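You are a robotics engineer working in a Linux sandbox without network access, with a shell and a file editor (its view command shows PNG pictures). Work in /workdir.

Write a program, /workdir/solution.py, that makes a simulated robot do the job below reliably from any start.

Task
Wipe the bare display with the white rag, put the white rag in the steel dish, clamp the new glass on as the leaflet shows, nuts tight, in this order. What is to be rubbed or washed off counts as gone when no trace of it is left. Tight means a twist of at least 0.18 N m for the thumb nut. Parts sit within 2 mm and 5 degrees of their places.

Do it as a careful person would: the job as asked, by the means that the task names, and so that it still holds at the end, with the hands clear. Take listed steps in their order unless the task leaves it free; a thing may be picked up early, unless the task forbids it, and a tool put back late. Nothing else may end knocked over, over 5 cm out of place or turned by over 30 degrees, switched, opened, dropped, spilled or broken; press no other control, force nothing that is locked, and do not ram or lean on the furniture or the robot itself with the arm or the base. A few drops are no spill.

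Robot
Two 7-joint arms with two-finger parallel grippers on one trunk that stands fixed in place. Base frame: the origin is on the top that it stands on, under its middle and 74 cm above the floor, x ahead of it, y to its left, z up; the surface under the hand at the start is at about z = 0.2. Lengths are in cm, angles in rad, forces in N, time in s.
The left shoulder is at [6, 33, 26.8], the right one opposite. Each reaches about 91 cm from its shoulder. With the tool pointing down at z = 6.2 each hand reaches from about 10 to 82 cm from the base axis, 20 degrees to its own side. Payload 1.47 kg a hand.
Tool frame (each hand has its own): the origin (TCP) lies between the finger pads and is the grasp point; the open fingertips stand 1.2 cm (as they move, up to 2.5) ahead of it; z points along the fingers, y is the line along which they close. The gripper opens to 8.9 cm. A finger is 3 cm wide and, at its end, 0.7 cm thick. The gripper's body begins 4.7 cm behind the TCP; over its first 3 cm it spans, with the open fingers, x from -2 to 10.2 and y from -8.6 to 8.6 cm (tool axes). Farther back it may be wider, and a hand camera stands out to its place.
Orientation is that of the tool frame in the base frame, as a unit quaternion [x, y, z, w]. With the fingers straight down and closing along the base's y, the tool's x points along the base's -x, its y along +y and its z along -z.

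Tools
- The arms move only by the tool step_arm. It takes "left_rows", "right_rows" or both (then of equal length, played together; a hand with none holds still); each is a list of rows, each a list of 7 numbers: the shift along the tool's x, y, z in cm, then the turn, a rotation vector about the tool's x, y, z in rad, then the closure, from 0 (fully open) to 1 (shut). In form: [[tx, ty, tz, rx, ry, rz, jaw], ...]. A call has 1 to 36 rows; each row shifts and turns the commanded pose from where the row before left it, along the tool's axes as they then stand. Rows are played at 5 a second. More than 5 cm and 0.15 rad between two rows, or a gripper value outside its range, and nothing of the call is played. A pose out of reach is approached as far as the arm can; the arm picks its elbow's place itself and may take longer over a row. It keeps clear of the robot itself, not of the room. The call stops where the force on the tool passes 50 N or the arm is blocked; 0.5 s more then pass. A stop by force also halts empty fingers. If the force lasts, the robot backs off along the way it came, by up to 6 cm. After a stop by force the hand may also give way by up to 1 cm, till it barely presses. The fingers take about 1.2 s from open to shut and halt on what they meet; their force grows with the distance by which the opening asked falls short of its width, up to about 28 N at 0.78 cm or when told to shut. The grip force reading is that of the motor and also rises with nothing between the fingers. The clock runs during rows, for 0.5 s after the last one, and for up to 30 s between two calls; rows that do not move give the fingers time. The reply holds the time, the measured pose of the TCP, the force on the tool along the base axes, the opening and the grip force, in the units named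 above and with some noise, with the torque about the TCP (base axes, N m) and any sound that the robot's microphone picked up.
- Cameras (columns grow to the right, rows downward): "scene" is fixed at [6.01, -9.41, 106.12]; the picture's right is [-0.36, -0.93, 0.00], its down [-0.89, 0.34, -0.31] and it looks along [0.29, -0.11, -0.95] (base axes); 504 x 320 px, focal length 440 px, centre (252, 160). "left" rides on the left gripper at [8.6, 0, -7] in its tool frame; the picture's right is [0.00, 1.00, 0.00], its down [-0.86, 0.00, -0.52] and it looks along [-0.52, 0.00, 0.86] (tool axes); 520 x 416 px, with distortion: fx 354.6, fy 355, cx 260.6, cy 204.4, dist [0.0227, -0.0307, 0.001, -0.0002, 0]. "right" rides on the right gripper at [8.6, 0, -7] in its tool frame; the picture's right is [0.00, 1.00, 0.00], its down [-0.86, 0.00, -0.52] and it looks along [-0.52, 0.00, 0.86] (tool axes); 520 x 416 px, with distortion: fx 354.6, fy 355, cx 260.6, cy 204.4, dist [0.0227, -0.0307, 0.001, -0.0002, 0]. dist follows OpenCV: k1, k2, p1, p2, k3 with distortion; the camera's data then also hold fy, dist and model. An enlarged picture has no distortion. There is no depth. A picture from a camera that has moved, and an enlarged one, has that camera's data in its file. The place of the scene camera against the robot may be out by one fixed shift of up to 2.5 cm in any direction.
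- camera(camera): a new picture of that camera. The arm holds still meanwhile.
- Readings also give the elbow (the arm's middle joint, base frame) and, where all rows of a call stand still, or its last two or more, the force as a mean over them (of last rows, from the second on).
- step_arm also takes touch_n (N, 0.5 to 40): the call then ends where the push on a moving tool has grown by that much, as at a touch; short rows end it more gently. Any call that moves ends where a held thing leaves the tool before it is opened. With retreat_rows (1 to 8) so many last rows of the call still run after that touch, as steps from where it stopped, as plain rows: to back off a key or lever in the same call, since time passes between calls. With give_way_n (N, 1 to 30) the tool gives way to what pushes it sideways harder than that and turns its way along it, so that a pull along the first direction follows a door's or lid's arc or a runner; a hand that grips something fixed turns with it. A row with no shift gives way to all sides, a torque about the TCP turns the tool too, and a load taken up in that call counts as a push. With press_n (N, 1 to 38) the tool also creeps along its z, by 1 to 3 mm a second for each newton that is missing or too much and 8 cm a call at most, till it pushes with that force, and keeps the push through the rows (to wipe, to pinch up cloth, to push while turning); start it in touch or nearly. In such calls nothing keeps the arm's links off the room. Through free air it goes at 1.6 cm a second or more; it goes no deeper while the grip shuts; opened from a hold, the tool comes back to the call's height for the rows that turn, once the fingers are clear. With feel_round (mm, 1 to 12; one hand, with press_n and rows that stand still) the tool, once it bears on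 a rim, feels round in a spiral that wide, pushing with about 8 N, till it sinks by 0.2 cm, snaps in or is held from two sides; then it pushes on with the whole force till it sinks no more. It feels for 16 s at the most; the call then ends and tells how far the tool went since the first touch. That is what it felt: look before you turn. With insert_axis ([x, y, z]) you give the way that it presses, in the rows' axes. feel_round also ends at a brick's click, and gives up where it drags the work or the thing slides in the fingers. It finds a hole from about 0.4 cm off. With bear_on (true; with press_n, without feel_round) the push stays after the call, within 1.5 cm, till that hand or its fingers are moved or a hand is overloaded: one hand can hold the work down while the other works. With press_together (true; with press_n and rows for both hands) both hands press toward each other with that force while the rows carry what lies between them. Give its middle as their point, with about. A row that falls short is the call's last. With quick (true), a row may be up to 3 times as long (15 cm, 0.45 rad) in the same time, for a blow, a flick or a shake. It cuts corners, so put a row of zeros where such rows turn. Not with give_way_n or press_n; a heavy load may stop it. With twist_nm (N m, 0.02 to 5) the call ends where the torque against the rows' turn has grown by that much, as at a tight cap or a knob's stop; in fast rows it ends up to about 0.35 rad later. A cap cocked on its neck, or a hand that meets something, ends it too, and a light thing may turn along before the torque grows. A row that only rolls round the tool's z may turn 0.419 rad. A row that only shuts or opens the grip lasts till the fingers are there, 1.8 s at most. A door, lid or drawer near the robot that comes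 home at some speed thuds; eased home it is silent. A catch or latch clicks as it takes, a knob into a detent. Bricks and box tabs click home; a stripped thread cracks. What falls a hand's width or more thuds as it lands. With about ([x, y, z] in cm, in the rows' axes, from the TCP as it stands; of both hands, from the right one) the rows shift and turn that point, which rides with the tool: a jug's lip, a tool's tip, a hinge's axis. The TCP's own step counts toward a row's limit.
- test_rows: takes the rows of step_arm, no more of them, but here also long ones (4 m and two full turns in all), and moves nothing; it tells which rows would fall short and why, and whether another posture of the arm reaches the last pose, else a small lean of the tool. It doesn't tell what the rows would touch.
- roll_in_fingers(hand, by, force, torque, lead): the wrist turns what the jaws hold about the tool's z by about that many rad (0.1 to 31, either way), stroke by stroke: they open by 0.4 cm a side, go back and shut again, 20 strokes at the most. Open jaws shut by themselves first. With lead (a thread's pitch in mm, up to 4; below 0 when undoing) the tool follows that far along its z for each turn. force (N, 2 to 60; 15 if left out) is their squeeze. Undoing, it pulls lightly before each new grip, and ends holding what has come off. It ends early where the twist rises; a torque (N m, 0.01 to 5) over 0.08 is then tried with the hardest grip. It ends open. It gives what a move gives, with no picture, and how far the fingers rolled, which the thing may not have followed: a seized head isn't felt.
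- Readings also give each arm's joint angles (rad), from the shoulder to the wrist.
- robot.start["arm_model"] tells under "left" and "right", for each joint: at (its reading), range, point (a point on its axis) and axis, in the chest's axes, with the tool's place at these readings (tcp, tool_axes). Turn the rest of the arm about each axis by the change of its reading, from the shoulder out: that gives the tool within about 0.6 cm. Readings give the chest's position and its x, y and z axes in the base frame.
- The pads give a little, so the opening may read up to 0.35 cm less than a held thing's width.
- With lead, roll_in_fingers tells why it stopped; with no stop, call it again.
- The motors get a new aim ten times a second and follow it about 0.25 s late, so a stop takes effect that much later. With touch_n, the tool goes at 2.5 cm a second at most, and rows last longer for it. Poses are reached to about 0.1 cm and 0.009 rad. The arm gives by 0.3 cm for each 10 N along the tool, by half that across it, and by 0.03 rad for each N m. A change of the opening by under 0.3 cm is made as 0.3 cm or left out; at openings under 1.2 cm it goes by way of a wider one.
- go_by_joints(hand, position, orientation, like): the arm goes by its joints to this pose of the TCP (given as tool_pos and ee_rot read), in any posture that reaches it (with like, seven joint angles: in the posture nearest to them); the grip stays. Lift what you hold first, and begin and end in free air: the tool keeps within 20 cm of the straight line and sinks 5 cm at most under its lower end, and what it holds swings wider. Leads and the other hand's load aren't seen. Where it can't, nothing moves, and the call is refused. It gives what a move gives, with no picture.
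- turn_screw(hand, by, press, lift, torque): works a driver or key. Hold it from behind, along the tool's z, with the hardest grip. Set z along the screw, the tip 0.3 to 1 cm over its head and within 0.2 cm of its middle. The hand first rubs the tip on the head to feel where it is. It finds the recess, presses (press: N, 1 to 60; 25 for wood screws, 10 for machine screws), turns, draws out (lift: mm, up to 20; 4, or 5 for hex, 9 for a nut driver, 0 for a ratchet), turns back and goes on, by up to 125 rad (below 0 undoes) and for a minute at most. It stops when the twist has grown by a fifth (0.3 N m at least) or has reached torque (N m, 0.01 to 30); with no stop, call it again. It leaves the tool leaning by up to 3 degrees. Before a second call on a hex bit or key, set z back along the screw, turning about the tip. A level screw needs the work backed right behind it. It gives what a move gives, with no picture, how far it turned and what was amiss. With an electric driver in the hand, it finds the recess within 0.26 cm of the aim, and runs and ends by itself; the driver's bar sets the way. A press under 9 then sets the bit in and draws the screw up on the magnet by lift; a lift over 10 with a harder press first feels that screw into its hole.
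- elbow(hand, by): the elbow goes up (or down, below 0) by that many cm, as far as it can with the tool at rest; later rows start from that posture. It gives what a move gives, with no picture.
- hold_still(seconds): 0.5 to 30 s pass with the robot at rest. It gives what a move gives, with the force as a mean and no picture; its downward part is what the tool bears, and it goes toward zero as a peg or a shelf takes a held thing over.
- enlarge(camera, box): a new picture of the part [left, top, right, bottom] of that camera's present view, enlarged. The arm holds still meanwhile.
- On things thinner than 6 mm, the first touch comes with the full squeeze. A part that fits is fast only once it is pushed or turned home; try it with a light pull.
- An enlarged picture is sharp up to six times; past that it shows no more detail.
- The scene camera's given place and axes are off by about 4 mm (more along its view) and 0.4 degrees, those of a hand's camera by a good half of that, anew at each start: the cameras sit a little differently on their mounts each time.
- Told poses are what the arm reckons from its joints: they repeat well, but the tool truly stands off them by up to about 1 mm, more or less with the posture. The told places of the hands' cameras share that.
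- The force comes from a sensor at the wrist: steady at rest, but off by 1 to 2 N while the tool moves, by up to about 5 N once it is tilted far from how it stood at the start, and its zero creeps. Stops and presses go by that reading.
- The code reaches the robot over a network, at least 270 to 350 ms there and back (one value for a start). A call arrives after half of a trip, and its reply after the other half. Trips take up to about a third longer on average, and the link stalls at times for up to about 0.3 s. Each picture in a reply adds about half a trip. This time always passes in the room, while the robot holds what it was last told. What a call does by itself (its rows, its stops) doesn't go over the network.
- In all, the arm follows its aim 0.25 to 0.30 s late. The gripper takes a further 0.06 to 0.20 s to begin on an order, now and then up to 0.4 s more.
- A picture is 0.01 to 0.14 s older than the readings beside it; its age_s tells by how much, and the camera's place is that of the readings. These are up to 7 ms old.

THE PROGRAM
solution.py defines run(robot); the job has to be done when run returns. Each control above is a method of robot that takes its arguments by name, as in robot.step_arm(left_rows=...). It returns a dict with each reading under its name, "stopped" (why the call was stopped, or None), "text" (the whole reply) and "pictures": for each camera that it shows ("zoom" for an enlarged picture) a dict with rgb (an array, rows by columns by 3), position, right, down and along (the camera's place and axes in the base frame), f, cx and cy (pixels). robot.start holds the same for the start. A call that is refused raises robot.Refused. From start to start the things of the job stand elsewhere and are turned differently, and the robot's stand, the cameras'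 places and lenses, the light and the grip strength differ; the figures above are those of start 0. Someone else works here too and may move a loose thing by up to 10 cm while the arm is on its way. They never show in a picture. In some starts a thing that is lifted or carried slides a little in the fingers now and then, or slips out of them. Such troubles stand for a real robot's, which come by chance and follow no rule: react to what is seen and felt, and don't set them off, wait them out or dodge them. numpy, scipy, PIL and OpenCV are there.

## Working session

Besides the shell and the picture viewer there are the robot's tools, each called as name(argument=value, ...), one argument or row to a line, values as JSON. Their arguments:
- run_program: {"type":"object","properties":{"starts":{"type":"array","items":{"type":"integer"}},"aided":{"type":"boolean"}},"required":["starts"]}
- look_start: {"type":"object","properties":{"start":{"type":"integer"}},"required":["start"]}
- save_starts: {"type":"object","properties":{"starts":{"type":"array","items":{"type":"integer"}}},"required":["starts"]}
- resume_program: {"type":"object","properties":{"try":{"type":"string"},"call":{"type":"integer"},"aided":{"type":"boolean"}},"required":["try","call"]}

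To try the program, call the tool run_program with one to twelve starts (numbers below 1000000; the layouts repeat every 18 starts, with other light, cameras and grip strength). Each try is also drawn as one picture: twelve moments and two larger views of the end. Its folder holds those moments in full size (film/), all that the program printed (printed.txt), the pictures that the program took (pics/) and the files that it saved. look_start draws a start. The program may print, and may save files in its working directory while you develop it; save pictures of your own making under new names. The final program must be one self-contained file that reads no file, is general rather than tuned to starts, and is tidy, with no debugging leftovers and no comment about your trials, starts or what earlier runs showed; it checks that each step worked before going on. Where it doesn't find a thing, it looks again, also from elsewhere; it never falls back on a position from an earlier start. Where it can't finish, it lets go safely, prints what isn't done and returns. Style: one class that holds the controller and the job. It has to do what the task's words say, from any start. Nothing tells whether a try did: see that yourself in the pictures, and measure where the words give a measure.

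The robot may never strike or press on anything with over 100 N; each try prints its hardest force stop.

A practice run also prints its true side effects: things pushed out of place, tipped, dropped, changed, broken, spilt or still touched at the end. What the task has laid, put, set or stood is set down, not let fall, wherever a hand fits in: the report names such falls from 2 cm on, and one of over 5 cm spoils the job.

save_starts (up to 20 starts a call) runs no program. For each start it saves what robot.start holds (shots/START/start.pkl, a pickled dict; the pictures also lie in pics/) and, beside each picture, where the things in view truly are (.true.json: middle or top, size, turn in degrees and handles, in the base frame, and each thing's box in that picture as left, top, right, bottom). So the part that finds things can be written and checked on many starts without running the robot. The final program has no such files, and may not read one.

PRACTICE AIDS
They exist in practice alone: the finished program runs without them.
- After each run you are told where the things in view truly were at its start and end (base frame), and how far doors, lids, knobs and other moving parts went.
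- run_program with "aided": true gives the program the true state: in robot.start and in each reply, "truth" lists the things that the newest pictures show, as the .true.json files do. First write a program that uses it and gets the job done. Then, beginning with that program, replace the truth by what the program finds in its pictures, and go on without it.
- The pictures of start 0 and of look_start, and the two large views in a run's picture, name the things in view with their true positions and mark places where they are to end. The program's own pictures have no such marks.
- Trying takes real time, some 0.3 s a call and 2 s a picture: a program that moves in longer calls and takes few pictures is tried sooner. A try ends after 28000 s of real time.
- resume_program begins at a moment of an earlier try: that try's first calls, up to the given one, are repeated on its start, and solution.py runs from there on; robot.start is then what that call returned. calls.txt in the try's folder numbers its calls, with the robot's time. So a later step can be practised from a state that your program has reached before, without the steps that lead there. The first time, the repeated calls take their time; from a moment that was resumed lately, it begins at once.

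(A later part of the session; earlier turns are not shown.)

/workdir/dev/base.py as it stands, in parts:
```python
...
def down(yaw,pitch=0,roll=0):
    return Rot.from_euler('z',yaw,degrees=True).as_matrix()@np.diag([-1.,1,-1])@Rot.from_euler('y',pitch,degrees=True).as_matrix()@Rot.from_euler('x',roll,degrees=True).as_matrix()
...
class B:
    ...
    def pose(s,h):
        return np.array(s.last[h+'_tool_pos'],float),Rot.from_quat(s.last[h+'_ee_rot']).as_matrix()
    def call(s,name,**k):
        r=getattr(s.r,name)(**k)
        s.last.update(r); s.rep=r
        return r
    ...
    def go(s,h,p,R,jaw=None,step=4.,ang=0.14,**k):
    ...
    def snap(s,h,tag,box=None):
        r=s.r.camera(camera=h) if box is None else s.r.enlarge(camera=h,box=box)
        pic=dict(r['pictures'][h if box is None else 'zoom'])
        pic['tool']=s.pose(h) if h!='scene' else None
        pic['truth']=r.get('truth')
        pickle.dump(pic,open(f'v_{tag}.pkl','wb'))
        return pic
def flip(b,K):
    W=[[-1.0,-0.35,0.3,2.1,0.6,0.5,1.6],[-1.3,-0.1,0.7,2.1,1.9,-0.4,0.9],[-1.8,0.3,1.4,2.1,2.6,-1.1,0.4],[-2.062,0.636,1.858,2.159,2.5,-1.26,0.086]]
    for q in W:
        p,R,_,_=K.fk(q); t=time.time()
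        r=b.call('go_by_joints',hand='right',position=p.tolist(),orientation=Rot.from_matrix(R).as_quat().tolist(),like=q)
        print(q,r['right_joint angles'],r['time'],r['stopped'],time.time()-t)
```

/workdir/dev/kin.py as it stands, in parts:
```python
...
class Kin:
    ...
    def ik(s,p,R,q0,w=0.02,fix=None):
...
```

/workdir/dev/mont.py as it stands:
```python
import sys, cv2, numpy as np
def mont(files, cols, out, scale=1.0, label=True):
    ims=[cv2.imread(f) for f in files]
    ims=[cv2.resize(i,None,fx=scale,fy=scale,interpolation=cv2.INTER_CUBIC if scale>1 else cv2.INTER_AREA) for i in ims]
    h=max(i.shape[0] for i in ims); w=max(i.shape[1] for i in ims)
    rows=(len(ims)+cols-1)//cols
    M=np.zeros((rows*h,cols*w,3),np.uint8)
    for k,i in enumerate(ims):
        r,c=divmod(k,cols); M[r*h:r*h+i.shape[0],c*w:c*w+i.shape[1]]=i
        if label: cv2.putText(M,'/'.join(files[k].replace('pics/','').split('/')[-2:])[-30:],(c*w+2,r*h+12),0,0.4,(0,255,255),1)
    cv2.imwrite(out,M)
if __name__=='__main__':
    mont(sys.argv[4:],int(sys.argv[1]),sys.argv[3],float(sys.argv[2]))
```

View /workdir/dev/m.png

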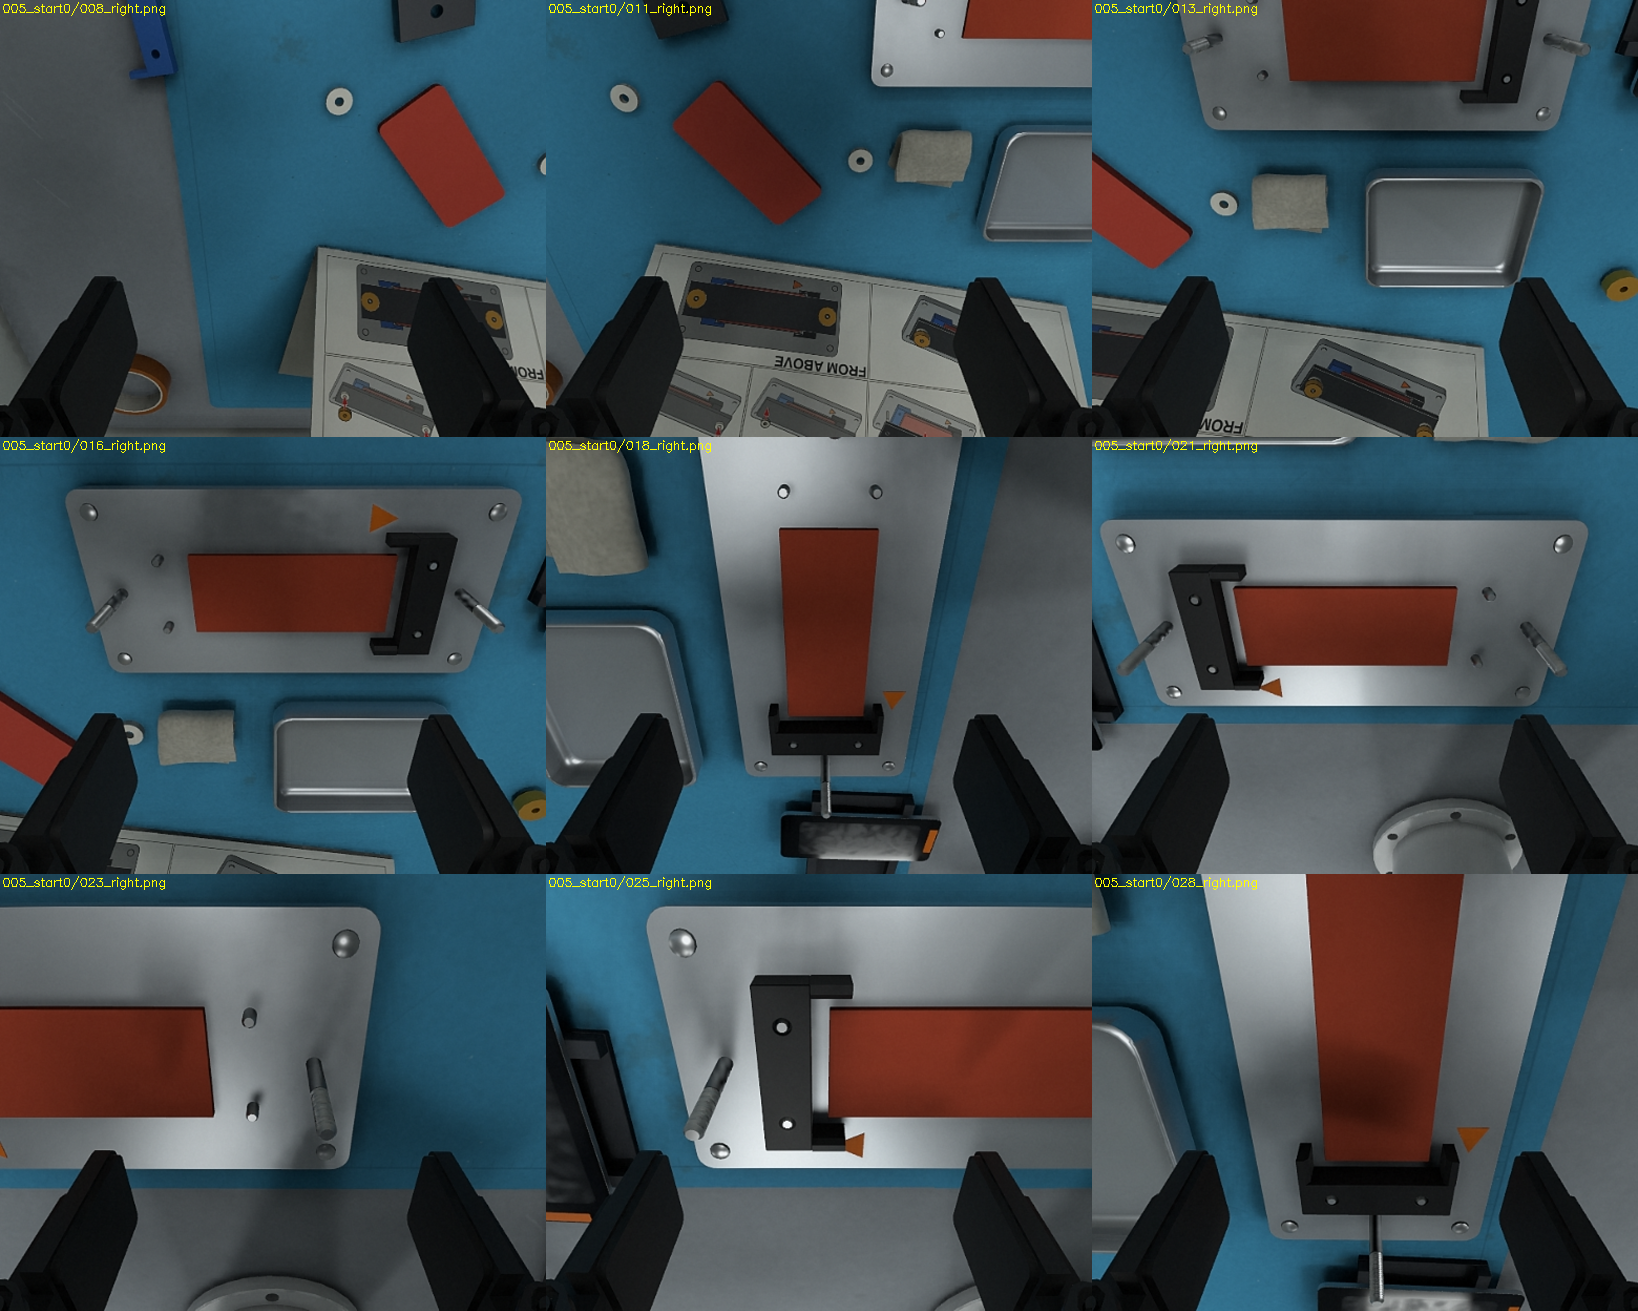

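View /workdir/dev/m2.png

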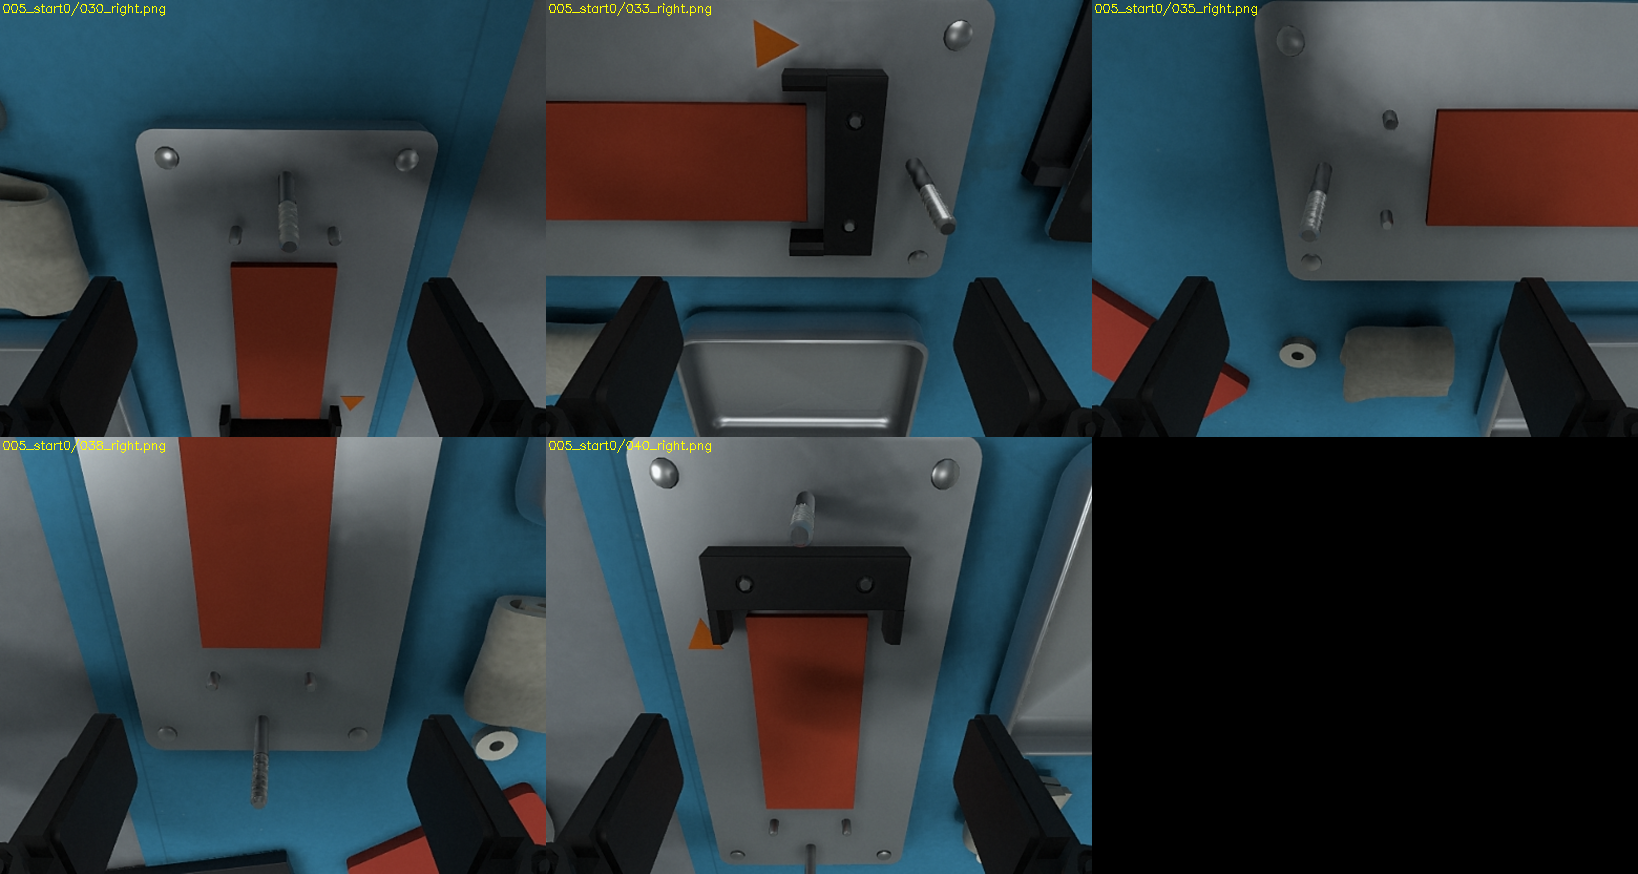

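```bash
cd /workdir; cat > dev/t1.py <<'EOF'
import pickle,sys; sys.path.insert(0,'dev')
from base import *
for k in range(14):
    p=pickle.load(open(f'runs/005_start0/v_jig{k}.pkl','rb'))
    t,R=p['tool']; C=np.array([p['right'],p['down'],p['along']]).T
    print(R.T@(p['position']-t), np.degrees(Rot.from_matrix(R.T@C).as_rotvec()), p['position'],p['right'].tolist())
for i in range(18):
  s=pickle.load(open(f'shots/{i}/start.pkl','rb'))
  for h in ('left','right'):
    p=s['pictures'][h]; t=np.array(s[h+'_tool_pos']); R=Rot.from_quat(s[h+'_ee_rot']).as_matrix(); C=np.array([p['right'],p['down'],p['along']]).T
    print(i,h,R.T@(p['position']-t), np.degrees(Rot.from_matrix(R.T@C).as_euler('xyz')),p['f'],p['fy'],p['cx'],p['cy'],p['dist'])
EOF
python3 dev/t1.py
```

```text
[ 8.722 -0.06  -6.998] [-24.337 -24.619  87.608] [ 27.36 -60.02  28.93] [-0.0004, 1.0, 0.0032]
[ 8.704 -0.035 -6.943] [-24.669 -24.637  87.523] [ 27.37 -40.06  28.92] [0.0018, 1.0, -0.0037]
[ 8.654 -0.065 -7.019] [-24.442 -24.152  87.643] [ 25.34 -25.98  24.97] [0.0019, 1.0, -0.0007]
[ 8.646 -0.051 -7.047] [-24.299 -24.213  87.583] [ 19.86 -26.07  21.05] [0.0034, 1.0, 0.0028]
[ 8.62   0.138 -6.994] [-24.467 -24.499  87.791] [ 28.49 -34.64  18.97] [-1.0, -0.0018, 0.0092]
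[ 8.518  0.04  -6.976] [-24.384 -24.544  87.634] [ 36.95 -26.03  19.  ] [-0.0016, -1.0, -0.0014]
[ 8.518  0.023 -6.966] [-24.519 -24.673  87.457] [ 34.45 -33.06  14.  ] [-0.0011, -1.0, -0.002]
[ 8.418  0.004 -6.991] [-24.294 -24.635  87.389] [ 34.48 -19.01  13.94] [-0.0021, -1.0, -0.0004]
[ 8.64   0.115 -6.98 ] [-24.47  -24.347  87.625] [ 28.46 -30.57  13.97] [-1.0, -0.0024, -0.0013]
[ 8.55   0.104 -7.052] [-24.331 -24.361  87.567] [ 28.38 -40.66  13.95] [-1.0, -0.0031, -0.0018]
[ 8.672 -0.053 -6.998] [-24.368 -24.177  87.528] [ 22.49 -19.    14.11] [-0.0038, 1.0, 0.0017]
[ 8.626 -0.007 -7.007] [-24.39  -24.298  87.6  ] [ 22.21 -33.08  13.98] [0.0019, 1.0, 0.001]
[ 8.53  -0.132 -7.006] [-24.288 -24.366  87.443] [ 28.41 -23.41  13.95] [1.0, 0.0008, -0.0043]
[ 8.5  -0.12 -6.99] [-24.35  -24.335  87.578] [ 28.3  -13.45  14.04] [1.0, 0.0002, 0.0029]
0 left [ 8.51  0.02 -7.07] [-31.093   0.103  89.971] 354.6 355.0 260.6 204.4 [ 0.023 -0.031  0.001 -0.     0.   ]
0 right [ 8.68 -0.03 -7.04] [-31.059   0.072  90.035] 354.6 355.0 260.6 204.4 [ 0.023 -0.031  0.001 -0.     0.   ]
1 left [ 8.546  0.056 -7.087] [-31.111   0.056  90.038] 354.6 355.0 260.6 204.4 [ 0.023 -0.031  0.001 -0.     0.   ]
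1 right [ 8.58  -0.114 -7.01 ] [-31.159   0.045  90.063] 354.6 355.0 260.6 204.4 [ 0.023 -0.031  0.001 -0.     0.   ]
2 left [ 8.52 -0.06 -7.07] [-31.205  -0.054  89.927] 354.6 355.0 260.6 204.4 [ 0.023 -0.031  0.001 -0.     0.   ]
2 right [ 8.66  0.08 -7.  ] [-31.172  -0.095  89.905] 354.6 355.0 260.6 204.4 [ 0.023 -0.031  0.001 -0.     0.   ]
3 left [ 8.56  0.06 -7.07] [-31.126  -0.008  90.093] 354.6 355.0 260.6 204.4 [ 0.023 -0.031  0.001 -0.     0.   ]
3 right [ 8.57  -0.077 -7.   ] [-31.172  -0.028  89.998] 354.6 355.0 260.6 204.4 [ 0.023 -0.031  0.001 -0.     0.   ]
4 left [ 8.62  -0.047 -7.04 ] [-31.139  -0.023  89.993] 354.6 355.0 260.6 204.4 [ 0.023 -0.031  0.001 -0.     0.   ]
4 right [ 8.51   0.086 -6.98 ] [-31.144  -0.032  89.994] 354.6 355.0 260.6 204.4 [ 0.023 -0.031  0.001 -0.     0.   ]
5 left [ 8.61  0.05 -7.06] [-31.193  -0.068  89.92 ] 354.6 355.0 260.6 204.4 [ 0.023 -0.031  0.001 -0.     0.   ]
5 right [ 8.46 -0.07 -7.01] [-31.18   -0.078  89.945] 354.6 355.0 260.6 204.4 [ 0.023 -0.031  0.001 -0.     0.   ]
6 left [ 8.62  0.04 -7.06] [-31.223   0.104  90.051] 354.6 355.0 260.6 204.4 [ 0.023 -0.031  0.001 -0.     0.   ]
6 right [ 8.46 -0.06 -7.  ] [-31.213   0.089  90.056] 354.6 355.0 260.6 204.4 [ 0.023 -0.031  0.001 -0.     0.   ]
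7 left [ 8.63   0.053 -7.08 ] [-31.118  -0.029  89.937] 354.6 355.0 260.6 204.4 [ 0.023 -0.031  0.001 -0.     0.   ]
7 right [ 8.5  -0.06 -7.01] [-31.118  -0.026  90.03 ] 354.6 355.0 260.6 204.4 [ 0.023 -0.031  0.001 -0.     0.   ]
8 left [ 8.6    0.043 -7.08 ] [-31.118  -0.061  89.923] 354.6 355.0 260.6 204.4 [ 0.023 -0.031  0.001 -0.     0.   ]
8 right [ 8.49  -0.063 -6.99 ] [-31.067  -0.112  89.961] 354.6 355.0 260.6 204.4 [ 0.023 -0.031  0.001 -0.     0.   ]
9 left [ 8.62  -0.076 -7.03 ] [-31.123  -0.099  89.959] 354.6 355.0 260.6 204.4 [ 0.023 -0.031  0.001 -0.     0.   ]
9 right [ 8.484  0.099 -6.993] [-31.08   -0.029  90.007] 354.6 355.0 260.6 204.4 [ 0.023 -0.031  0.001 -0.     0.   ]
10 left [ 8.63  -0.024 -7.11 ] [-31.164   0.064  89.918] 354.6 355.0 260.6 204.4 [ 0.023 -0.031  0.001 -0.     0.   ]
10 right [ 8.46  0.02 -6.98] [-31.144  -0.004  89.93 ] 354.6 355.0 260.6 204.4 [ 0.023 -0.031  0.001 -0.     0.   ]
11 left [ 8.6    0.074 -7.07 ] [-31.11    0.011  90.052] 354.6 355.0 260.6 204.4 [ 0.023 -0.031  0.001 -0.     0.   ]
11 right [ 8.52 -0.1  -7.  ] [-31.185   0.069  90.058] 354.6 355.0 260.6 204.4 [ 0.023 -0.031  0.001 -0.     0.   ]
12 left [ 8.63  -0.047 -7.06 ] [-31.093  -0.04   89.974] 354.6 355.0 260.6 204.4 [ 0.023 -0.031  0.001 -0.     0.   ]
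12 right [ 8.507  0.063 -6.997] [-31.067   0.035  89.923] 354.6 355.0 260.6 204.4 [ 0.023 -0.031  0.001 -0.     0.   ]
13 left [ 8.51  -0.027 -7.06 ] [-31.19   -0.093  89.93 ] 354.6 355.0 260.6 204.4 [ 0.023 -0.031  0.001 -0.     0.   ]
13 right [ 8.67  0.01 -6.98] [-31.203  -0.044  89.976] 354.6 355.0 260.6 204.4 [ 0.023 -0.031  0.001 -0.     0.   ]
14 left [ 8.57   0.057 -7.05 ] [-31.193  -0.073  89.986] 354.6 355.0 260.6 204.4 [ 0.023 -0.031  0.001 -0.     0.   ]
14 right [ 8.57 -0.06 -7.02] [-31.172  -0.069  89.973] 354.6 355.0 260.6 204.4 [ 0.023 -0.031  0.001 -0.     0.   ]
15 left [ 8.556  0.06  -7.077] [-31.07   -0.024  89.982] 354.6 355.0 260.6 204.4 [ 0.023 -0.031  0.001 -0.     0.   ]
15 right [ 8.584 -0.09  -7.003] [-31.199  -0.074  89.99 ] 354.6 355.0 260.6 204.4 [ 0.023 -0.031  0.001 -0.     0.   ]
16 left [ 8.49  0.   -7.08] [-31.172   0.019  90.039] 354.6 355.0 260.6 204.4 [ 0.023 -0.031  0.001 -0.     0.   ]
16 right [ 8.714 -0.01  -6.993] [-31.207  -0.012  90.053] 354.6 355.0 260.6 204.4 [ 0.023 -0.031  0.001 -0.     0.   ]
17 left [ 8.52  -0.053 -7.06 ] [-31.267  -0.001  90.004] 354.6 355.0 260.6 204.4 [ 0.023 -0.031  0.001 -0.     0.   ]
17 right [ 8.67  -0.009 -7.01 ] [-31.258   0.003  90.019] 354.6 355.0 260.6 204.4 [ 0.023 -0.031  0.001 -0.     0.   ]
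```

```bash
cd /workdir; cat > dev/vis.py <<'EOF'
import numpy as np, cv2, pickle
from scipy.spatial.transform import Rotation as Rot
from scipy.optimize import least_squares
from scipy.ndimage import map_coordinates
MOUNT_R=Rot.from_euler('xyz',[-31.15,0,90],degrees=True).as_matrix()
MOUNT_T=np.array([8.6,0,-7.])
class Cam:
    def __init__(s,pic,fix=np.zeros(6),usetool=False):
        s.pic=pic; s.rgb=pic['rgb']
        C=np.array([pic['right'],pic['down'],pic['along']]).T
        C=Rot.from_matrix(C).as_matrix(); p=np.array(pic['position'])
        if usetool:
            t,R=pic['tool']; C=R@MOUNT_R; p=t+R@MOUNT_T
        s.p=p+C@MOUNT_R.T@fix[:3]; s.C=C@Rot.from_rotvec(fix[3:6]).as_matrix()
        s.fx=pic['f']; s.fy=pic.get('fy',pic['f']); s.c=np.array([pic['cx'],pic['cy']]); s.d=np.array(pic.get('dist',np.zeros(5)))
    def proj(s,P):
        q=(np.asarray(P,float)-s.p)@s.C; x=q[...,0]/q[...,2]; y=q[...,1]/q[...,2]
        r=np.minimum(x*x+y*y,1.5); k1,k2,p1,p2,k3=s.d; g=1+r*(k1+r*(k2+r*k3))
        return np.stack([s.fx*(x*g+2*p1*x*y+p2*(r+2*x*x)),s.fy*(y*g+p1*(r+2*y*y)+2*p2*x*y)],-1)+s.c-OFF
    def ray(s,uv):
        K=np.array([[s.fx,0,s.c[0]],[0,s.fy,s.c[1]],[0,0,1]])
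        n=cv2.undistortPoints((np.asarray(uv,float)+OFF).reshape(-1,1,2),K,s.d).reshape(-1,2)
        return np.c_[n,np.ones(len(n))]@s.C.T
    def plane(s,uv,z):
        d=s.ray(uv); return s.p+d*((z-s.p[2])/d[:,2])[:,None]
OFF=0.5
def edges(cam,F,P,T,reach,sign=0):
    a=cam.proj(P); t=cam.proj(P+0.01*T)-a; t/=np.linalg.norm(t,axis=1)[:,None]; n=np.c_[t[:,1],-t[:,0]]
    s=np.arange(-reach-1,reach+1.01,0.25)
    pts=a[:,None]+s[None,:,None]*n[:,None]
    h,w=F.shape
    ok=((pts[...,0]>1)&(pts[...,0]<w-2)&(pts[...,1]>1)&(pts[...,1]<h-2)).all(1)
    v=sum(map_coordinates(F,[pts[...,1]+k*t[:,None,1],pts[...,0]+k*t[:,None,0]],order=1) for k in (-1,0,1))/3
    g=v[:,8:]-v[:,:-8]; g=np.abs(g) if sign==0 else g*sign
    i=g.argmax(1); ok&=(i>1)&(i<g.shape[1]-2); i=np.clip(i,2,g.shape[1]-3); r=np.arange(len(i))
    d=(g[r,i-2]-g[r,i+2])/(2*(g[r,i-2]-2*g[r,i]+g[r,i+2])-1e-9)*0.5
    return a+(s[4:-4][i]+d)[:,None]*n,n,g[r,i],ok
EOF
cat > dev/t2.py <<'EOF'
import sys; sys.path.insert(0,'dev')
from vis import *
np.set_printoptions(precision=3,suppress=True,linewidth=200)
pics=[pickle.load(open(f'runs/005_start0/v_jig{k}.pkl','rb')) for k in range(2,14)]
U=np.linspace(-0.9,0.9,19)
def bed(x):
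    c=np.array([x[0],x[1],x[5]]); a=np.array([np.cos(x[2]),np.sin(x[2]),0]); b=np.array([-a[1],a[0],0])
    P=[];T=[];N=[]
    for n,t,hn,ht in ((a,b,x[3],x[4]),(b,-a,x[4],x[3]),(-a,-b,x[3],x[4]),(-b,a,x[4],x[3])):
        P.append(c+n*hn/2+U[:,None]*t*ht/2); T.append(np.tile(t,(len(U),1))); N.append(np.tile(n,(len(U),1)))
    return np.vstack(P),np.vstack(T),np.vstack(N)
for usetool in (True,False):
  x=np.r_[28.5,-26.3,np.pi/2,11.4,4.7,1.5,np.zeros(6)]
  for reach in (14,8,4,3,3):
    obs=[]
    for p in pics:
        cam=Cam(p,x[6:],usetool); f=p['rgb'].astype(float); F=f[...,0]-f[...,1]
        P,T,N=bed(x); e,n,g,ok=edges(cam,F,P,T,reach); ok&=g>20
        if reach<5: ok&=((cam.p-P)*N).sum(1)<0.5
        obs.append((e,n,ok))
    def res(x,split=False):
        P,_,_=bed(x); o=[((Cam(p,x[6:],usetool).proj(P)-e)*n).sum(1)[ok] for p,(e,n,ok) in zip(pics,obs)]
        return o if split else np.r_[np.concatenate(o),x[8]*30]
    x=least_squares(res,x,loss='soft_l1',f_scale=0.5).x
  print(usetool,x[:9],np.degrees(x[9:]),np.degrees(x[2]),[(len(r),round(float(np.sqrt(np.mean(r**2))),2)) for r in res(x,True)])
np.save('dev/cal0.npy',x)
EOF
python3 dev/t2.py
```

```text
True [ 27.957 -37.845   1.565  36.882   4.576   1.592   0.311   0.008   0.   ] [-0.578  0.011  0.126] 89.69151593727437 [(18, 0.12), (19, 0.12), (19, 0.42), (19, 0.15), (0, nan), (19, 0.13), (26, 0.19), (19, 0.3), (19, 0.2), (0, nan), (0, nan), (3, 1.73)]
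False [ 27.888 -26.07    1.571  13.331   4.579   1.523   0.156   0.061  -0.003] [-0.187 -0.088 -0.212] 90.02526496080118 [(37, 0.34), (38, 0.35), (57, 0.28), (38, 0.23), (12, 0.3), (38, 0.37), (57, 0.22), (57, 0.19), (38, 0.34), (10, 0.07), (12, 0.67), (38, 0.21)]
numpy/_core/fromnumeric.py:3860: RuntimeWarning: Mean of empty slice.
  return _methods._mean(a, axis=axis, dtype=dtype,
numpy/_core/_methods.py:144: RuntimeWarning: invalid value encountered in scalar divide
  ret = ret.dtype.type(ret / rcount)
```

```bash
cd /workdir; python3 - <<'EOF'
t=open('dev/t2.py').read()
t=t.replace("  x=np.r_[28.5,-26.3,np.pi/2,11.4,4.7,1.5,np.zeros(6)]","  x=x0.copy()")
t=t.replace("for usetool in","""p=pics[1]; f=p['rgb'].astype(float); m=((f[...,0]-f[...,1])>40).astype(np.uint8); n,l,st,_=cv2.connectedComponentsWithStats(m); i=1+st[1:,4].argmax()
W=Cam(p).plane(np.argwhere(l==i)[:,::-1],1.5); r=cv2.minAreaRect(W[:,:2].astype(np.float32)); print(r)
x0=np.r_[r[0],np.pi/2,max(r[1]),min(r[1]),1.5,np.zeros(6)]
for usetool in""")
open('dev/t2.py','w').write(t)
EOF
python3 dev/t2.py
```

```text
((27.966922760009766, -25.037343978881836), (11.068733215332031, 4.463980197906494), 89.7235107421875)
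True [ 28.01  -24.992   1.571  11.178   4.58    1.5     0.125   0.016  -0.002] [-0.135  0.021 -0.142] 89.9960464437897 [(55, 0.33), (57, 0.21), (57, 0.31), (57, 0.28), (15, 0.19), (38, 0.36), (57, 1.2), (57, 0.2), (37, 0.21), (14, 0.82), (43, 0.64), (57, 0.34)]
False [ 27.889 -24.998   1.571  11.188   4.578   1.521   0.161   0.047  -0.002] [-0.203 -0.041 -0.225] 90.03579101142454 [(55, 0.28), (57, 0.25), (57, 0.35), (57, 0.2), (15, 0.24), (38, 0.43), (57, 0.3), (57, 0.25), (37, 0.34), (14, 0.1), (43, 0.37), (57, 0.16)]
```

```bash
cd /workdir; cat > dev/t3.py <<'EOF'
import sys; sys.path.insert(0,'dev')
from vis import *
np.set_printoptions(precision=3,suppress=True,linewidth=200)
x=np.load('dev/cal0.npy')
cams={k:Cam(pickle.load(open(f'runs/005_start0/v_jig{k}.pkl','rb')),x[6:]) for k in range(14)}
org={2:(1092,0),3:(0,437),4:(546,437),5:(1092,437),6:(0,874),7:(546,874),8:(1092,874),9:(0,0),10:(546,0),11:(1092,0),12:(0,437),13:(546,437)}
def tri(name,**o):
    obs=[(int(k[1:]),(np.array(v)-org[int(k[1:])]+0.5)/1.05-0.5) for k,v in o.items()]
    f=lambda P:np.concatenate([cams[k].proj(P)-uv for k,uv in obs])
    r=least_squares(f,[28,-25,2.]); print(name,r.x-[x[0],x[1],0],np.abs(r.fun).max().round(1))
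tri('studR',k3=(90,628),k6=(327,1134),k9=(289,246),k11=(1309,234),k12=(259,803))
tri('studL',k3=(500,628),k7=(692,1135),k10=(948,228),k13=(801,541),k8=(1379,1298))
tri('studRfoot',k3=(123,593),k6=(314,1062),k9=(286,177),k11=(1325,168))
tri('pin1top',k3=(155,563),k4=(877,492),k6=(250,1022),k11=(1389,122),k9=(335,241))
tri('pin2top',k3=(166,630),k4=(783,492),k6=(253,1115),k11=(1385,224),k9=(235,241))
tri('pinL1',k3=(434,567),k7=(787,1124),k10=(855,122),k13=(745,585))
tri('pinL2',k3=(418,635),k7=(782,1027),k10=(850,227),k13=(866,585))
tri('screw',k3=(89,512),k9=(407,160),k11=(1291,41))
tri('screw2',k3=(125,659),k9=(166,157),k6=(346,943))
tri('gback1',k3=(457,539),k7=(765,1150),k10=(888,77),k13=(699,557))
tri('gback2',k3=(430,654),k7=(750,985),k10=(871,255),k13=(911,557))
tri('garm',k7=(853,985),k10=(791,255),k13=(901,645))
tri('tri tip',k3=(398,518),k10=(799,44),k8=(1473,1153))
tri('tri b1',k3=(373,504),k10=(754,20),k8=(1489,1128))
tri('tri b2',k3=(370,531),k10=(757,68),k8=(1456,1128))
def ortho(k,z,c,half,s=40):
    u=np.arange(-half[0],half[0],1/s); v=np.arange(-half[1],half[1],1/s)
    G=np.stack(np.broadcast_arrays(c[0]-v[:,None],c[1]-u[None,:],z),-1)
    m=cams[k].proj(G).astype(np.float32)
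    return cv2.remap(cams[k].rgb,m[...,0],m[...,1],cv2.INTER_CUBIC)
ims=[]
for k,c in ((13,(28,-17.5)),(10,(28,-17.5)),(7,(28,-17.5)),(8,(28,-17.5))):
    im=ortho(k,2.4,(x[0],x[1]+7.5),(5,5),60); im=(255*(im/255.)**0.5).astype(np.uint8)
    for i in range(11): im[:,min(i*60,599)][::6]=(255,255,0); im[min(i*60,599)][::6]=(255,255,0)
    ims.append(im)
cv2.imwrite('dev/m.png',np.vstack([np.hstack(ims[:2]),np.hstack(ims[2:])])[...,::-1])
EOF
python3 dev/t3.py
```

```text
studR [ 0.005 -9.615  5.473] 1.4
studL [-0.004  9.533  5.539] 4.2
studRfoot [ 0.01  -9.615  1.043] 1.2
pin1top [-1.294 -6.91  -0.782] 44.9
pin2top [ 0.989 -7.542  3.83 ] 37.8
pinL1 [-1.981  7.203  2.451] 0.9
pinL2 [2.    7.212 2.433] 0.8
screw [ -4.4   -10.387   1.192] 1.4
screw2 [  4.433 -10.427   1.121] 0.7
gback1 [-3.348  8.116  2.382] 1.2
gback2 [3.359 8.137 2.365] 1.1
garm [3.386 4.938 2.391] 1.5
tri tip [-4.16   5.367  1.307] 2.6
tri b1 [-4.778  4.021  1.167] 0.4
tri b2 [-3.395  4.023  1.174] 0.8
```

View /workdir/dev/m.png

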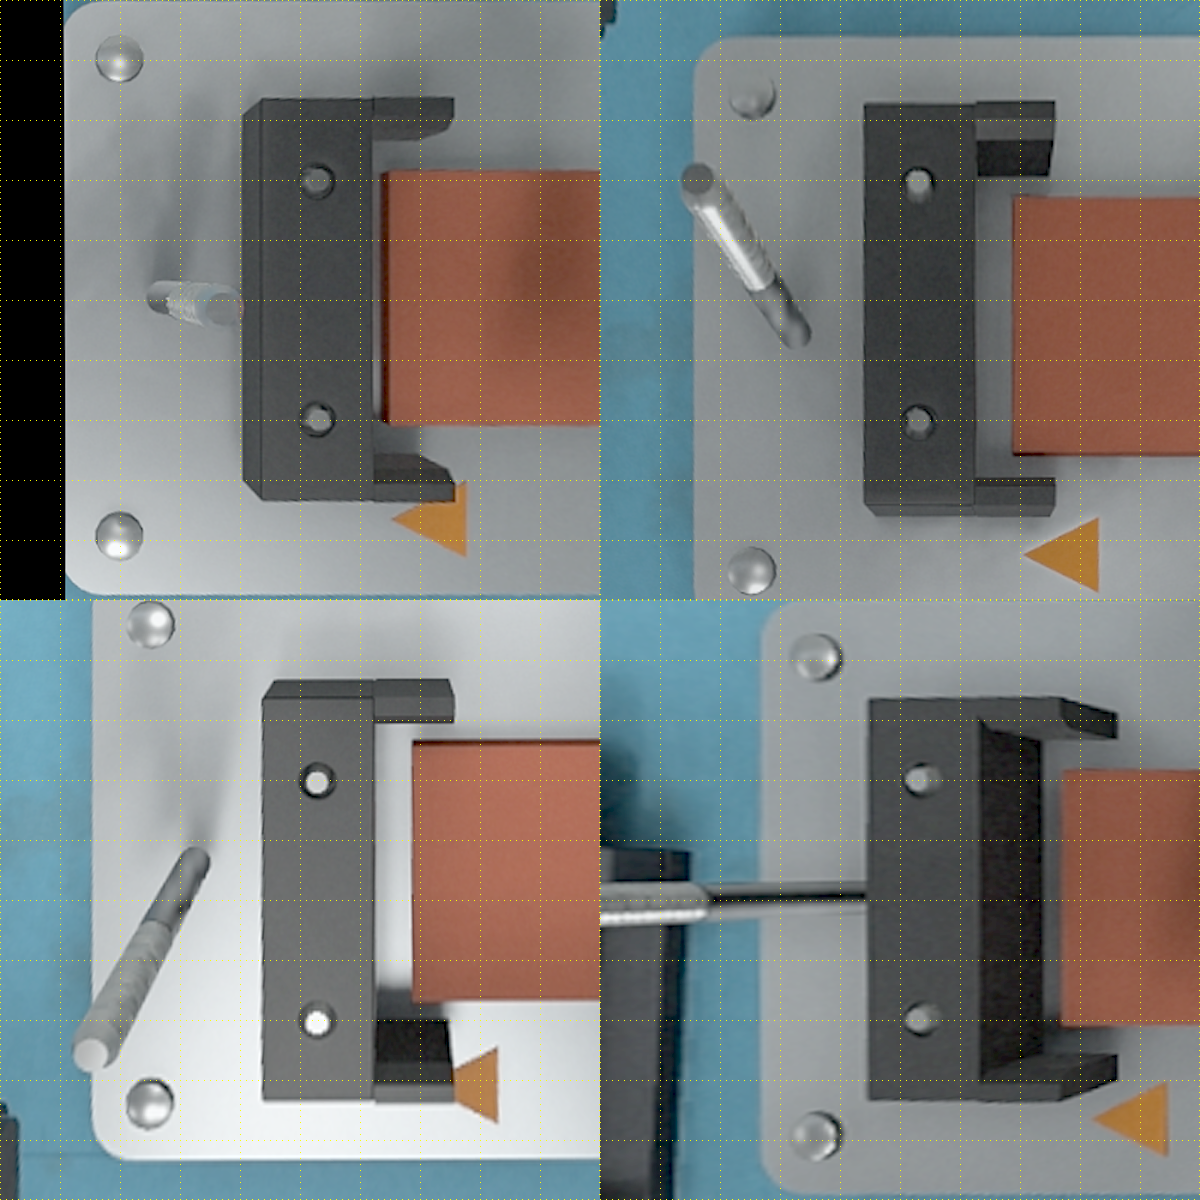

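```bash
cd /workdir; cat >> dev/base.py <<'EOF'
def flipq(K,p,R,j5=2.5):
    b=np.arctan2(p[1]+33,p[0]-6); q=np.array([b-1.5,0.5,1.5,2.4,2.5,-0.8,0])
    q=K.ik(np.array(p,float),R,q,fix=(4,j5))
    q[6]=(q[6]+np.pi)%(2*np.pi)-np.pi
    return q
def jump(b,K,p,R,h='right',q=None):
    q=flipq(K,p,R) if q is None else q
    r=b.call('go_by_joints',hand=h,position=[float(x) for x in p],orientation=Rot.from_matrix(R).as_quat().tolist(),like=q.tolist())
    pp,RR=b.pose(h)
    print('jump',np.array(p,float),q,np.array(r[h+'_joint angles']),pp-p,np.degrees(Rot.from_matrix(RR@R.T).as_rotvec()),r['time'],r['stopped'])
def lookat(b,K,c,yaw,z,tag,zoom=None,pitch=0,back=4):
    R=down(yaw,pitch); p=np.array([c[0],c[1],z])-R[:,0]*back*np.array([1,1,0])
    jump(b,K,p,R); pic=b.snap('right',tag)
    if zoom:
        from vis import Cam
        u=Cam(pic).proj(np.array(c)); w=520/zoom/2; h=416/zoom/2
        b.snap('right',tag+'z',[float(u[0]-w),float(u[1]-h),float(u[0]+w),float(u[1]+h)])
EOF
cat > solution.py <<'EOF'
import sys; sys.path.insert(0,'/workdir/dev')
from base import *
from kin import Kin
def run(robot):
    b=B(robot)
    K=Kin(robot.start['arm_model']['right'])
    b.go('left',[35,30,30],down(0))
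    flip(b,K)
    lookat(b,K,[29.3,-68.9,0.7],0,7,'g0',2,back=6)
    lookat(b,K,[29.3,-68.9,0.7],-90,7,'g1',2,back=0)
    lookat(b,K,[34.6,-54.9,0.5],0,7,'w0',5,back=6)
    lookat(b,K,[34.6,-54.9,0.5],0,7,'w1',5,back=-3)
    lookat(b,K,[28.5,-49.1,1],0,7,'p0',3,back=6)
    lookat(b,K,[28.,-34.6,4.5],90,10,'s0',4,back=-5)
    lookat(b,K,[28.,-32.2,1.5],90,8,'s1',3,back=-2)
    lookat(b,K,[38.9,-31.4,1.5],90,8,'r0',3,back=-4)
    lookat(b,K,[38.9,-31.4,1.5],-90,8,'r1',3,back=-4)
    lookat(b,K,[47.2,-4.2,0.9],0,8,'n0',5,back=6)
    lookat(b,K,[47.2,-4.2,0.9],0,8,'n1',5,back=-4)
    lookat(b,K,[25.2,-6.4,1.5],90,9,'d0',1.5,back=3)
    lookat(b,K,[25.8,4.6,1.4],90,9,'c0',1.5,back=3)
    lookat(b,K,[25.8,0,1.4],0,13,'c1',back=0)
EOF
```

```text
(no output)
```

run_program(
  starts=[0],
  aided=true,
)

```text
start 0: the program crashed; ended at 14 s after 8 calls; force stops 0; side effects: none; picture: runs/006_start0/film.png
truly, at the start (base frame, cm): white rag middle [38.9, -31.4, 1.5], its own corners [[40.5, -28.7, 2.2], [41.4, -29.4, 1.6], [41.2, -29.4, 1.0], [39.9, -29.1, 0.5]], 31% lying open; bare display middle [25.2, -6.4, 1.5], turned -3.0 degrees; dish top [41.5, -19.8, 0.6], turned -90.0 degrees; end guide middle [29.3, -68.9, 0.7], turned 98.0 degrees; cover glass middle [25.8, 4.6, 1.4], turned -3.0 degrees; silicone pad middle [39.5, -45.8, 0.6], turned 40.0 degrees; pressure plate middle [19.2, -51.3, 0.6], turned 13.0 degrees; nylon washer middle [39.6, -36.8, 0.5], turned -12.0 degrees; nylon washer middle [34.6, -54.9, 0.5], turned 113.0 degrees; thumb nut middle [47.2, -4.2, 0.9], turned 62.0 degrees; thumb nut middle [42.7, 9.1, 0.9], turned -75.0 degrees; steel dish middle [41.5, -19.8, 1.3], turned -90.0 degrees; glass rest middle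 [25.6, -0.4, 0.8], turned -93.0 degrees; leaflet middle [61.4, -36.8, 13.5], turned -101.0 degrees; stock carton middle [65.1, 26.4, 7.5], turned 3.0 degrees; stock carton middle [65.3, 26.7, 4.5], turned 0.0 degrees
truly, at the end (base frame, cm): white rag middle [38.9, -31.4, 1.5], its own corners [[40.5, -28.7, 2.2], [41.4, -29.4, 1.6], [41.2, -29.4, 1.0], [39.9, -29.1, 0.5]], 31% lying open; bare display middle [25.2, -6.4, 1.5], turned -3.0 degrees; dish top [41.5, -19.8, 0.6], turned -90.0 degrees; end guide middle [29.3, -68.9, 0.7], turned 98.0 degrees; cover glass middle [25.8, 4.6, 1.4], turned -3.0 degrees; silicone pad middle [39.5, -45.8, 0.6], turned 40.0 degrees; pressure plate middle [19.2, -51.3, 0.6], turned 13.0 degrees; nylon washer middle [39.6, -36.8, 0.5], turned -12.0 degrees; nylon washer middle [34.6, -54.9, 0.5], turned 113.0 degrees; thumb nut middle [47.2, -4.2, 0.9], turned 62.0 degrees; thumb nut middle [42.7, 9.1, 0.9], turned -75.0 degrees; heat tape roll middle [68.5, -77.0, 1.0], turned -90.0 degrees; stock carton middle [65.1, 26.4, 7.5], turned 3.0 degrees; stock carton middle [65.3, 26.7, 4.5], turned 0.0 degrees; leaflet middle [61.4, -36.8, 13.5], turned -101.0 degrees; stock carton middle [65.5, 27.0, 1.5], turned -2.0 degrees
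go left [35. 30. 30.] err [-0.01 -0.03  0.07] [-0.115  0.     0.   ] F [-0.1, -0.3, 0.5] w 8.88 t 2.6 q [0.267, -0.656, -0.12, 2.402, -0.073, 1.393, -2.957]
[-1.0, -0.35, 0.3, 2.1, 0.6, 0.5, 1.6] [-0.967, -0.344, 0.269, 2.096, 0.576, 0.504, 1.614] 4.7 None 1.617431402206421
[-1.3, -0.1, 0.7, 2.1, 1.9, -0.4, 0.9] [-1.229, -0.096, 0.632, 2.101, 1.894, -0.403, 0.899] 7.3 None 2.4070024490356445
[-1.8, 0.3, 1.4, 2.1, 2.6, -1.1, 0.4] [-1.784, 0.274, 1.374, 2.101, 2.62, -1.087, 0.379] 9.1 None 1.8018362522125244
[-2.062, 0.636, 1.858, 2.159, 2.5, -1.26, 0.086] [-2.058, 0.653, 1.864, 2.162, 2.484, -1.269, 0.099] 10.7 None 1.7867412567138672
jump [ 35.3 -68.9   7. ] [-1.378  0.794  0.789  1.616  2.5   -1.008 -0.384] [-1.379  0.799  0.792  1.613  2.499 -1.014 -0.389] [ 0.02  0.07 -0.01] [0.229 0.115 0.229] 13.0 None
Traceback (most recent call last):
  File "solution.py", line 9, in run
    lookat(b,K,[29.3,-68.9,0.7],0,7,'g0',2,back=6)
    ~~~~~~^^^^^^^^^^^^^^^^^^^^^^^^^^^^^^^^^^^^^^^^
  File "/workdir/dev/base.py", line 64, in lookat
    b.snap('right',tag+'z',[float(u[0]-w),float(u[1]-h),float(u[0]+w),float(u[1]+h)])
    ~~~~~~^^^^^^^^^^^^^^^^^^^^^^^^^^^^^^^^^^^^^^^^^^^^^^^^^^^^^^^^^^^^^^^^^^^^^^^^^^^
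  File "/workdir/dev/base.py", line 36, in snap
    r=s.r.camera(camera=h) if box is None else s.r.enlarge(camera=h,box=box)
                                               ~~~~~~~~~~~^^^^^^^^^^^^^^^^^^
Refused: -27.873882959093947 is not a number from 0 to 416
```

```bash
cd /workdir; d=$(ls -d runs/* | tail -1); cat $d/printed.txt; f=($d/pics/*_zoom.png); python3 dev/mont.py 4 0.8 dev/m.png ${f[@]:0:11}; python3 dev/mont.py 2 1.5 dev/m2.png ${f[@]:11:2} $(ls $d/pics/*right.png | tail -2)
```

```text
go left [35. 30. 30.] err [-0.01 -0.03  0.07] [-0.115  0.     0.   ] F [-0.1, -0.3, 0.5] w 8.88 t 2.6 q [0.267, -0.656, -0.12, 2.402, -0.073, 1.393, -2.957]
[-1.0, -0.35, 0.3, 2.1, 0.6, 0.5, 1.6] [-0.967, -0.344, 0.269, 2.096, 0.576, 0.504, 1.614] 4.7 None 1.617431402206421
[-1.3, -0.1, 0.7, 2.1, 1.9, -0.4, 0.9] [-1.229, -0.096, 0.632, 2.101, 1.894, -0.403, 0.899] 7.3 None 2.4070024490356445
[-1.8, 0.3, 1.4, 2.1, 2.6, -1.1, 0.4] [-1.784, 0.274, 1.374, 2.101, 2.62, -1.087, 0.379] 9.1 None 1.8018362522125244
[-2.062, 0.636, 1.858, 2.159, 2.5, -1.26, 0.086] [-2.058, 0.653, 1.864, 2.162, 2.484, -1.269, 0.099] 10.7 None 1.7867412567138672
jump [ 35.3 -68.9   7. ] [-1.378  0.794  0.789  1.616  2.5   -1.008 -0.384] [-1.379  0.799  0.792  1.613  2.499 -1.014 -0.389] [ 0.02  0.07 -0.01] [0.229 0.115 0.229] 13.0 None
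Traceback (most recent call last):
  File "solution.py", line 9, in run
    lookat(b,K,[29.3,-68.9,0.7],0,7,'g0',2,back=6)
    ~~~~~~^^^^^^^^^^^^^^^^^^^^^^^^^^^^^^^^^^^^^^^^
  File "/workdir/dev/base.py", line 64, in lookat
    b.snap('right',tag+'z',[float(u[0]-w),float(u[1]-h),float(u[0]+w),float(u[1]+h)])
    ~~~~~~^^^^^^^^^^^^^^^^^^^^^^^^^^^^^^^^^^^^^^^^^^^^^^^^^^^^^^^^^^^^^^^^^^^^^^^^^^^
  File "/workdir/dev/base.py", line 36, in snap
    r=s.r.camera(camera=h) if box is None else s.r.enlarge(camera=h,box=box)
                                               ~~~~~~~~~~~^^^^^^^^^^^^^^^^^^
Refused: -27.873882959093947 is not a number from 0 to 416
[ WARN:0@0.010] global loadsave.cpp:275 findDecoder imread_('runs/006_start0/pics/*_zoom.png'): can't open/read file: check file path/integrity
Traceback (most recent call last):
  File "/workdir/dev/mont.py", line 13, in <module>
    mont(sys.argv[4:],int(sys.argv[1]),sys.argv[3],float(sys.argv[2]))
    ~~~~^^^^^^^^^^^^^^^^^^^^^^^^^^^^^^^^^^^^^^^^^^^^^^^^^^^^^^^^^^^^^^
  File "/workdir/dev/mont.py", line 4, in mont
    ims=[cv2.resize(i,None,fx=scale,fy=scale,interpolation=cv2.INTER_CUBIC if scale>1 else cv2.INTER_AREA) for i in ims]
         ~~~~~~~~~~^^^^^^^^^^^^^^^^^^^^^^^^^^^^^^^^^^^^^^^^^^^^^^^^^^^^^^^^^^^^^^^^^^^^^^^^^^^^^^^^^^^^^^^
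cv2.error: OpenCV(4.12.0) /io/opencv/modules/imgproc/src/resize.cpp:4208: error: (-215:Assertion failed) !ssize.empty() in function 'resize'
```

```bash
cd /workdir; python3 - <<'EOF'
t=open('dev/base.py').read()
t=t.replace("h=416/zoom/2\n","h=416/zoom/2; u=np.clip(u,[w,h],[520-w,416-h])\n")
t=t.replace("    jump(b,K,p,R); pic=b.snap('right',tag)","    p0,R0=b.pose('right'); b.go('right',[p0[0],p0[1],15],R0); jump(b,K,[p[0],p[1],15],R); b.go('right',p,R); pic=b.snap('right',tag)")
open('dev/base.py','w').write(t)
EOF
```

```text
(no output)
```

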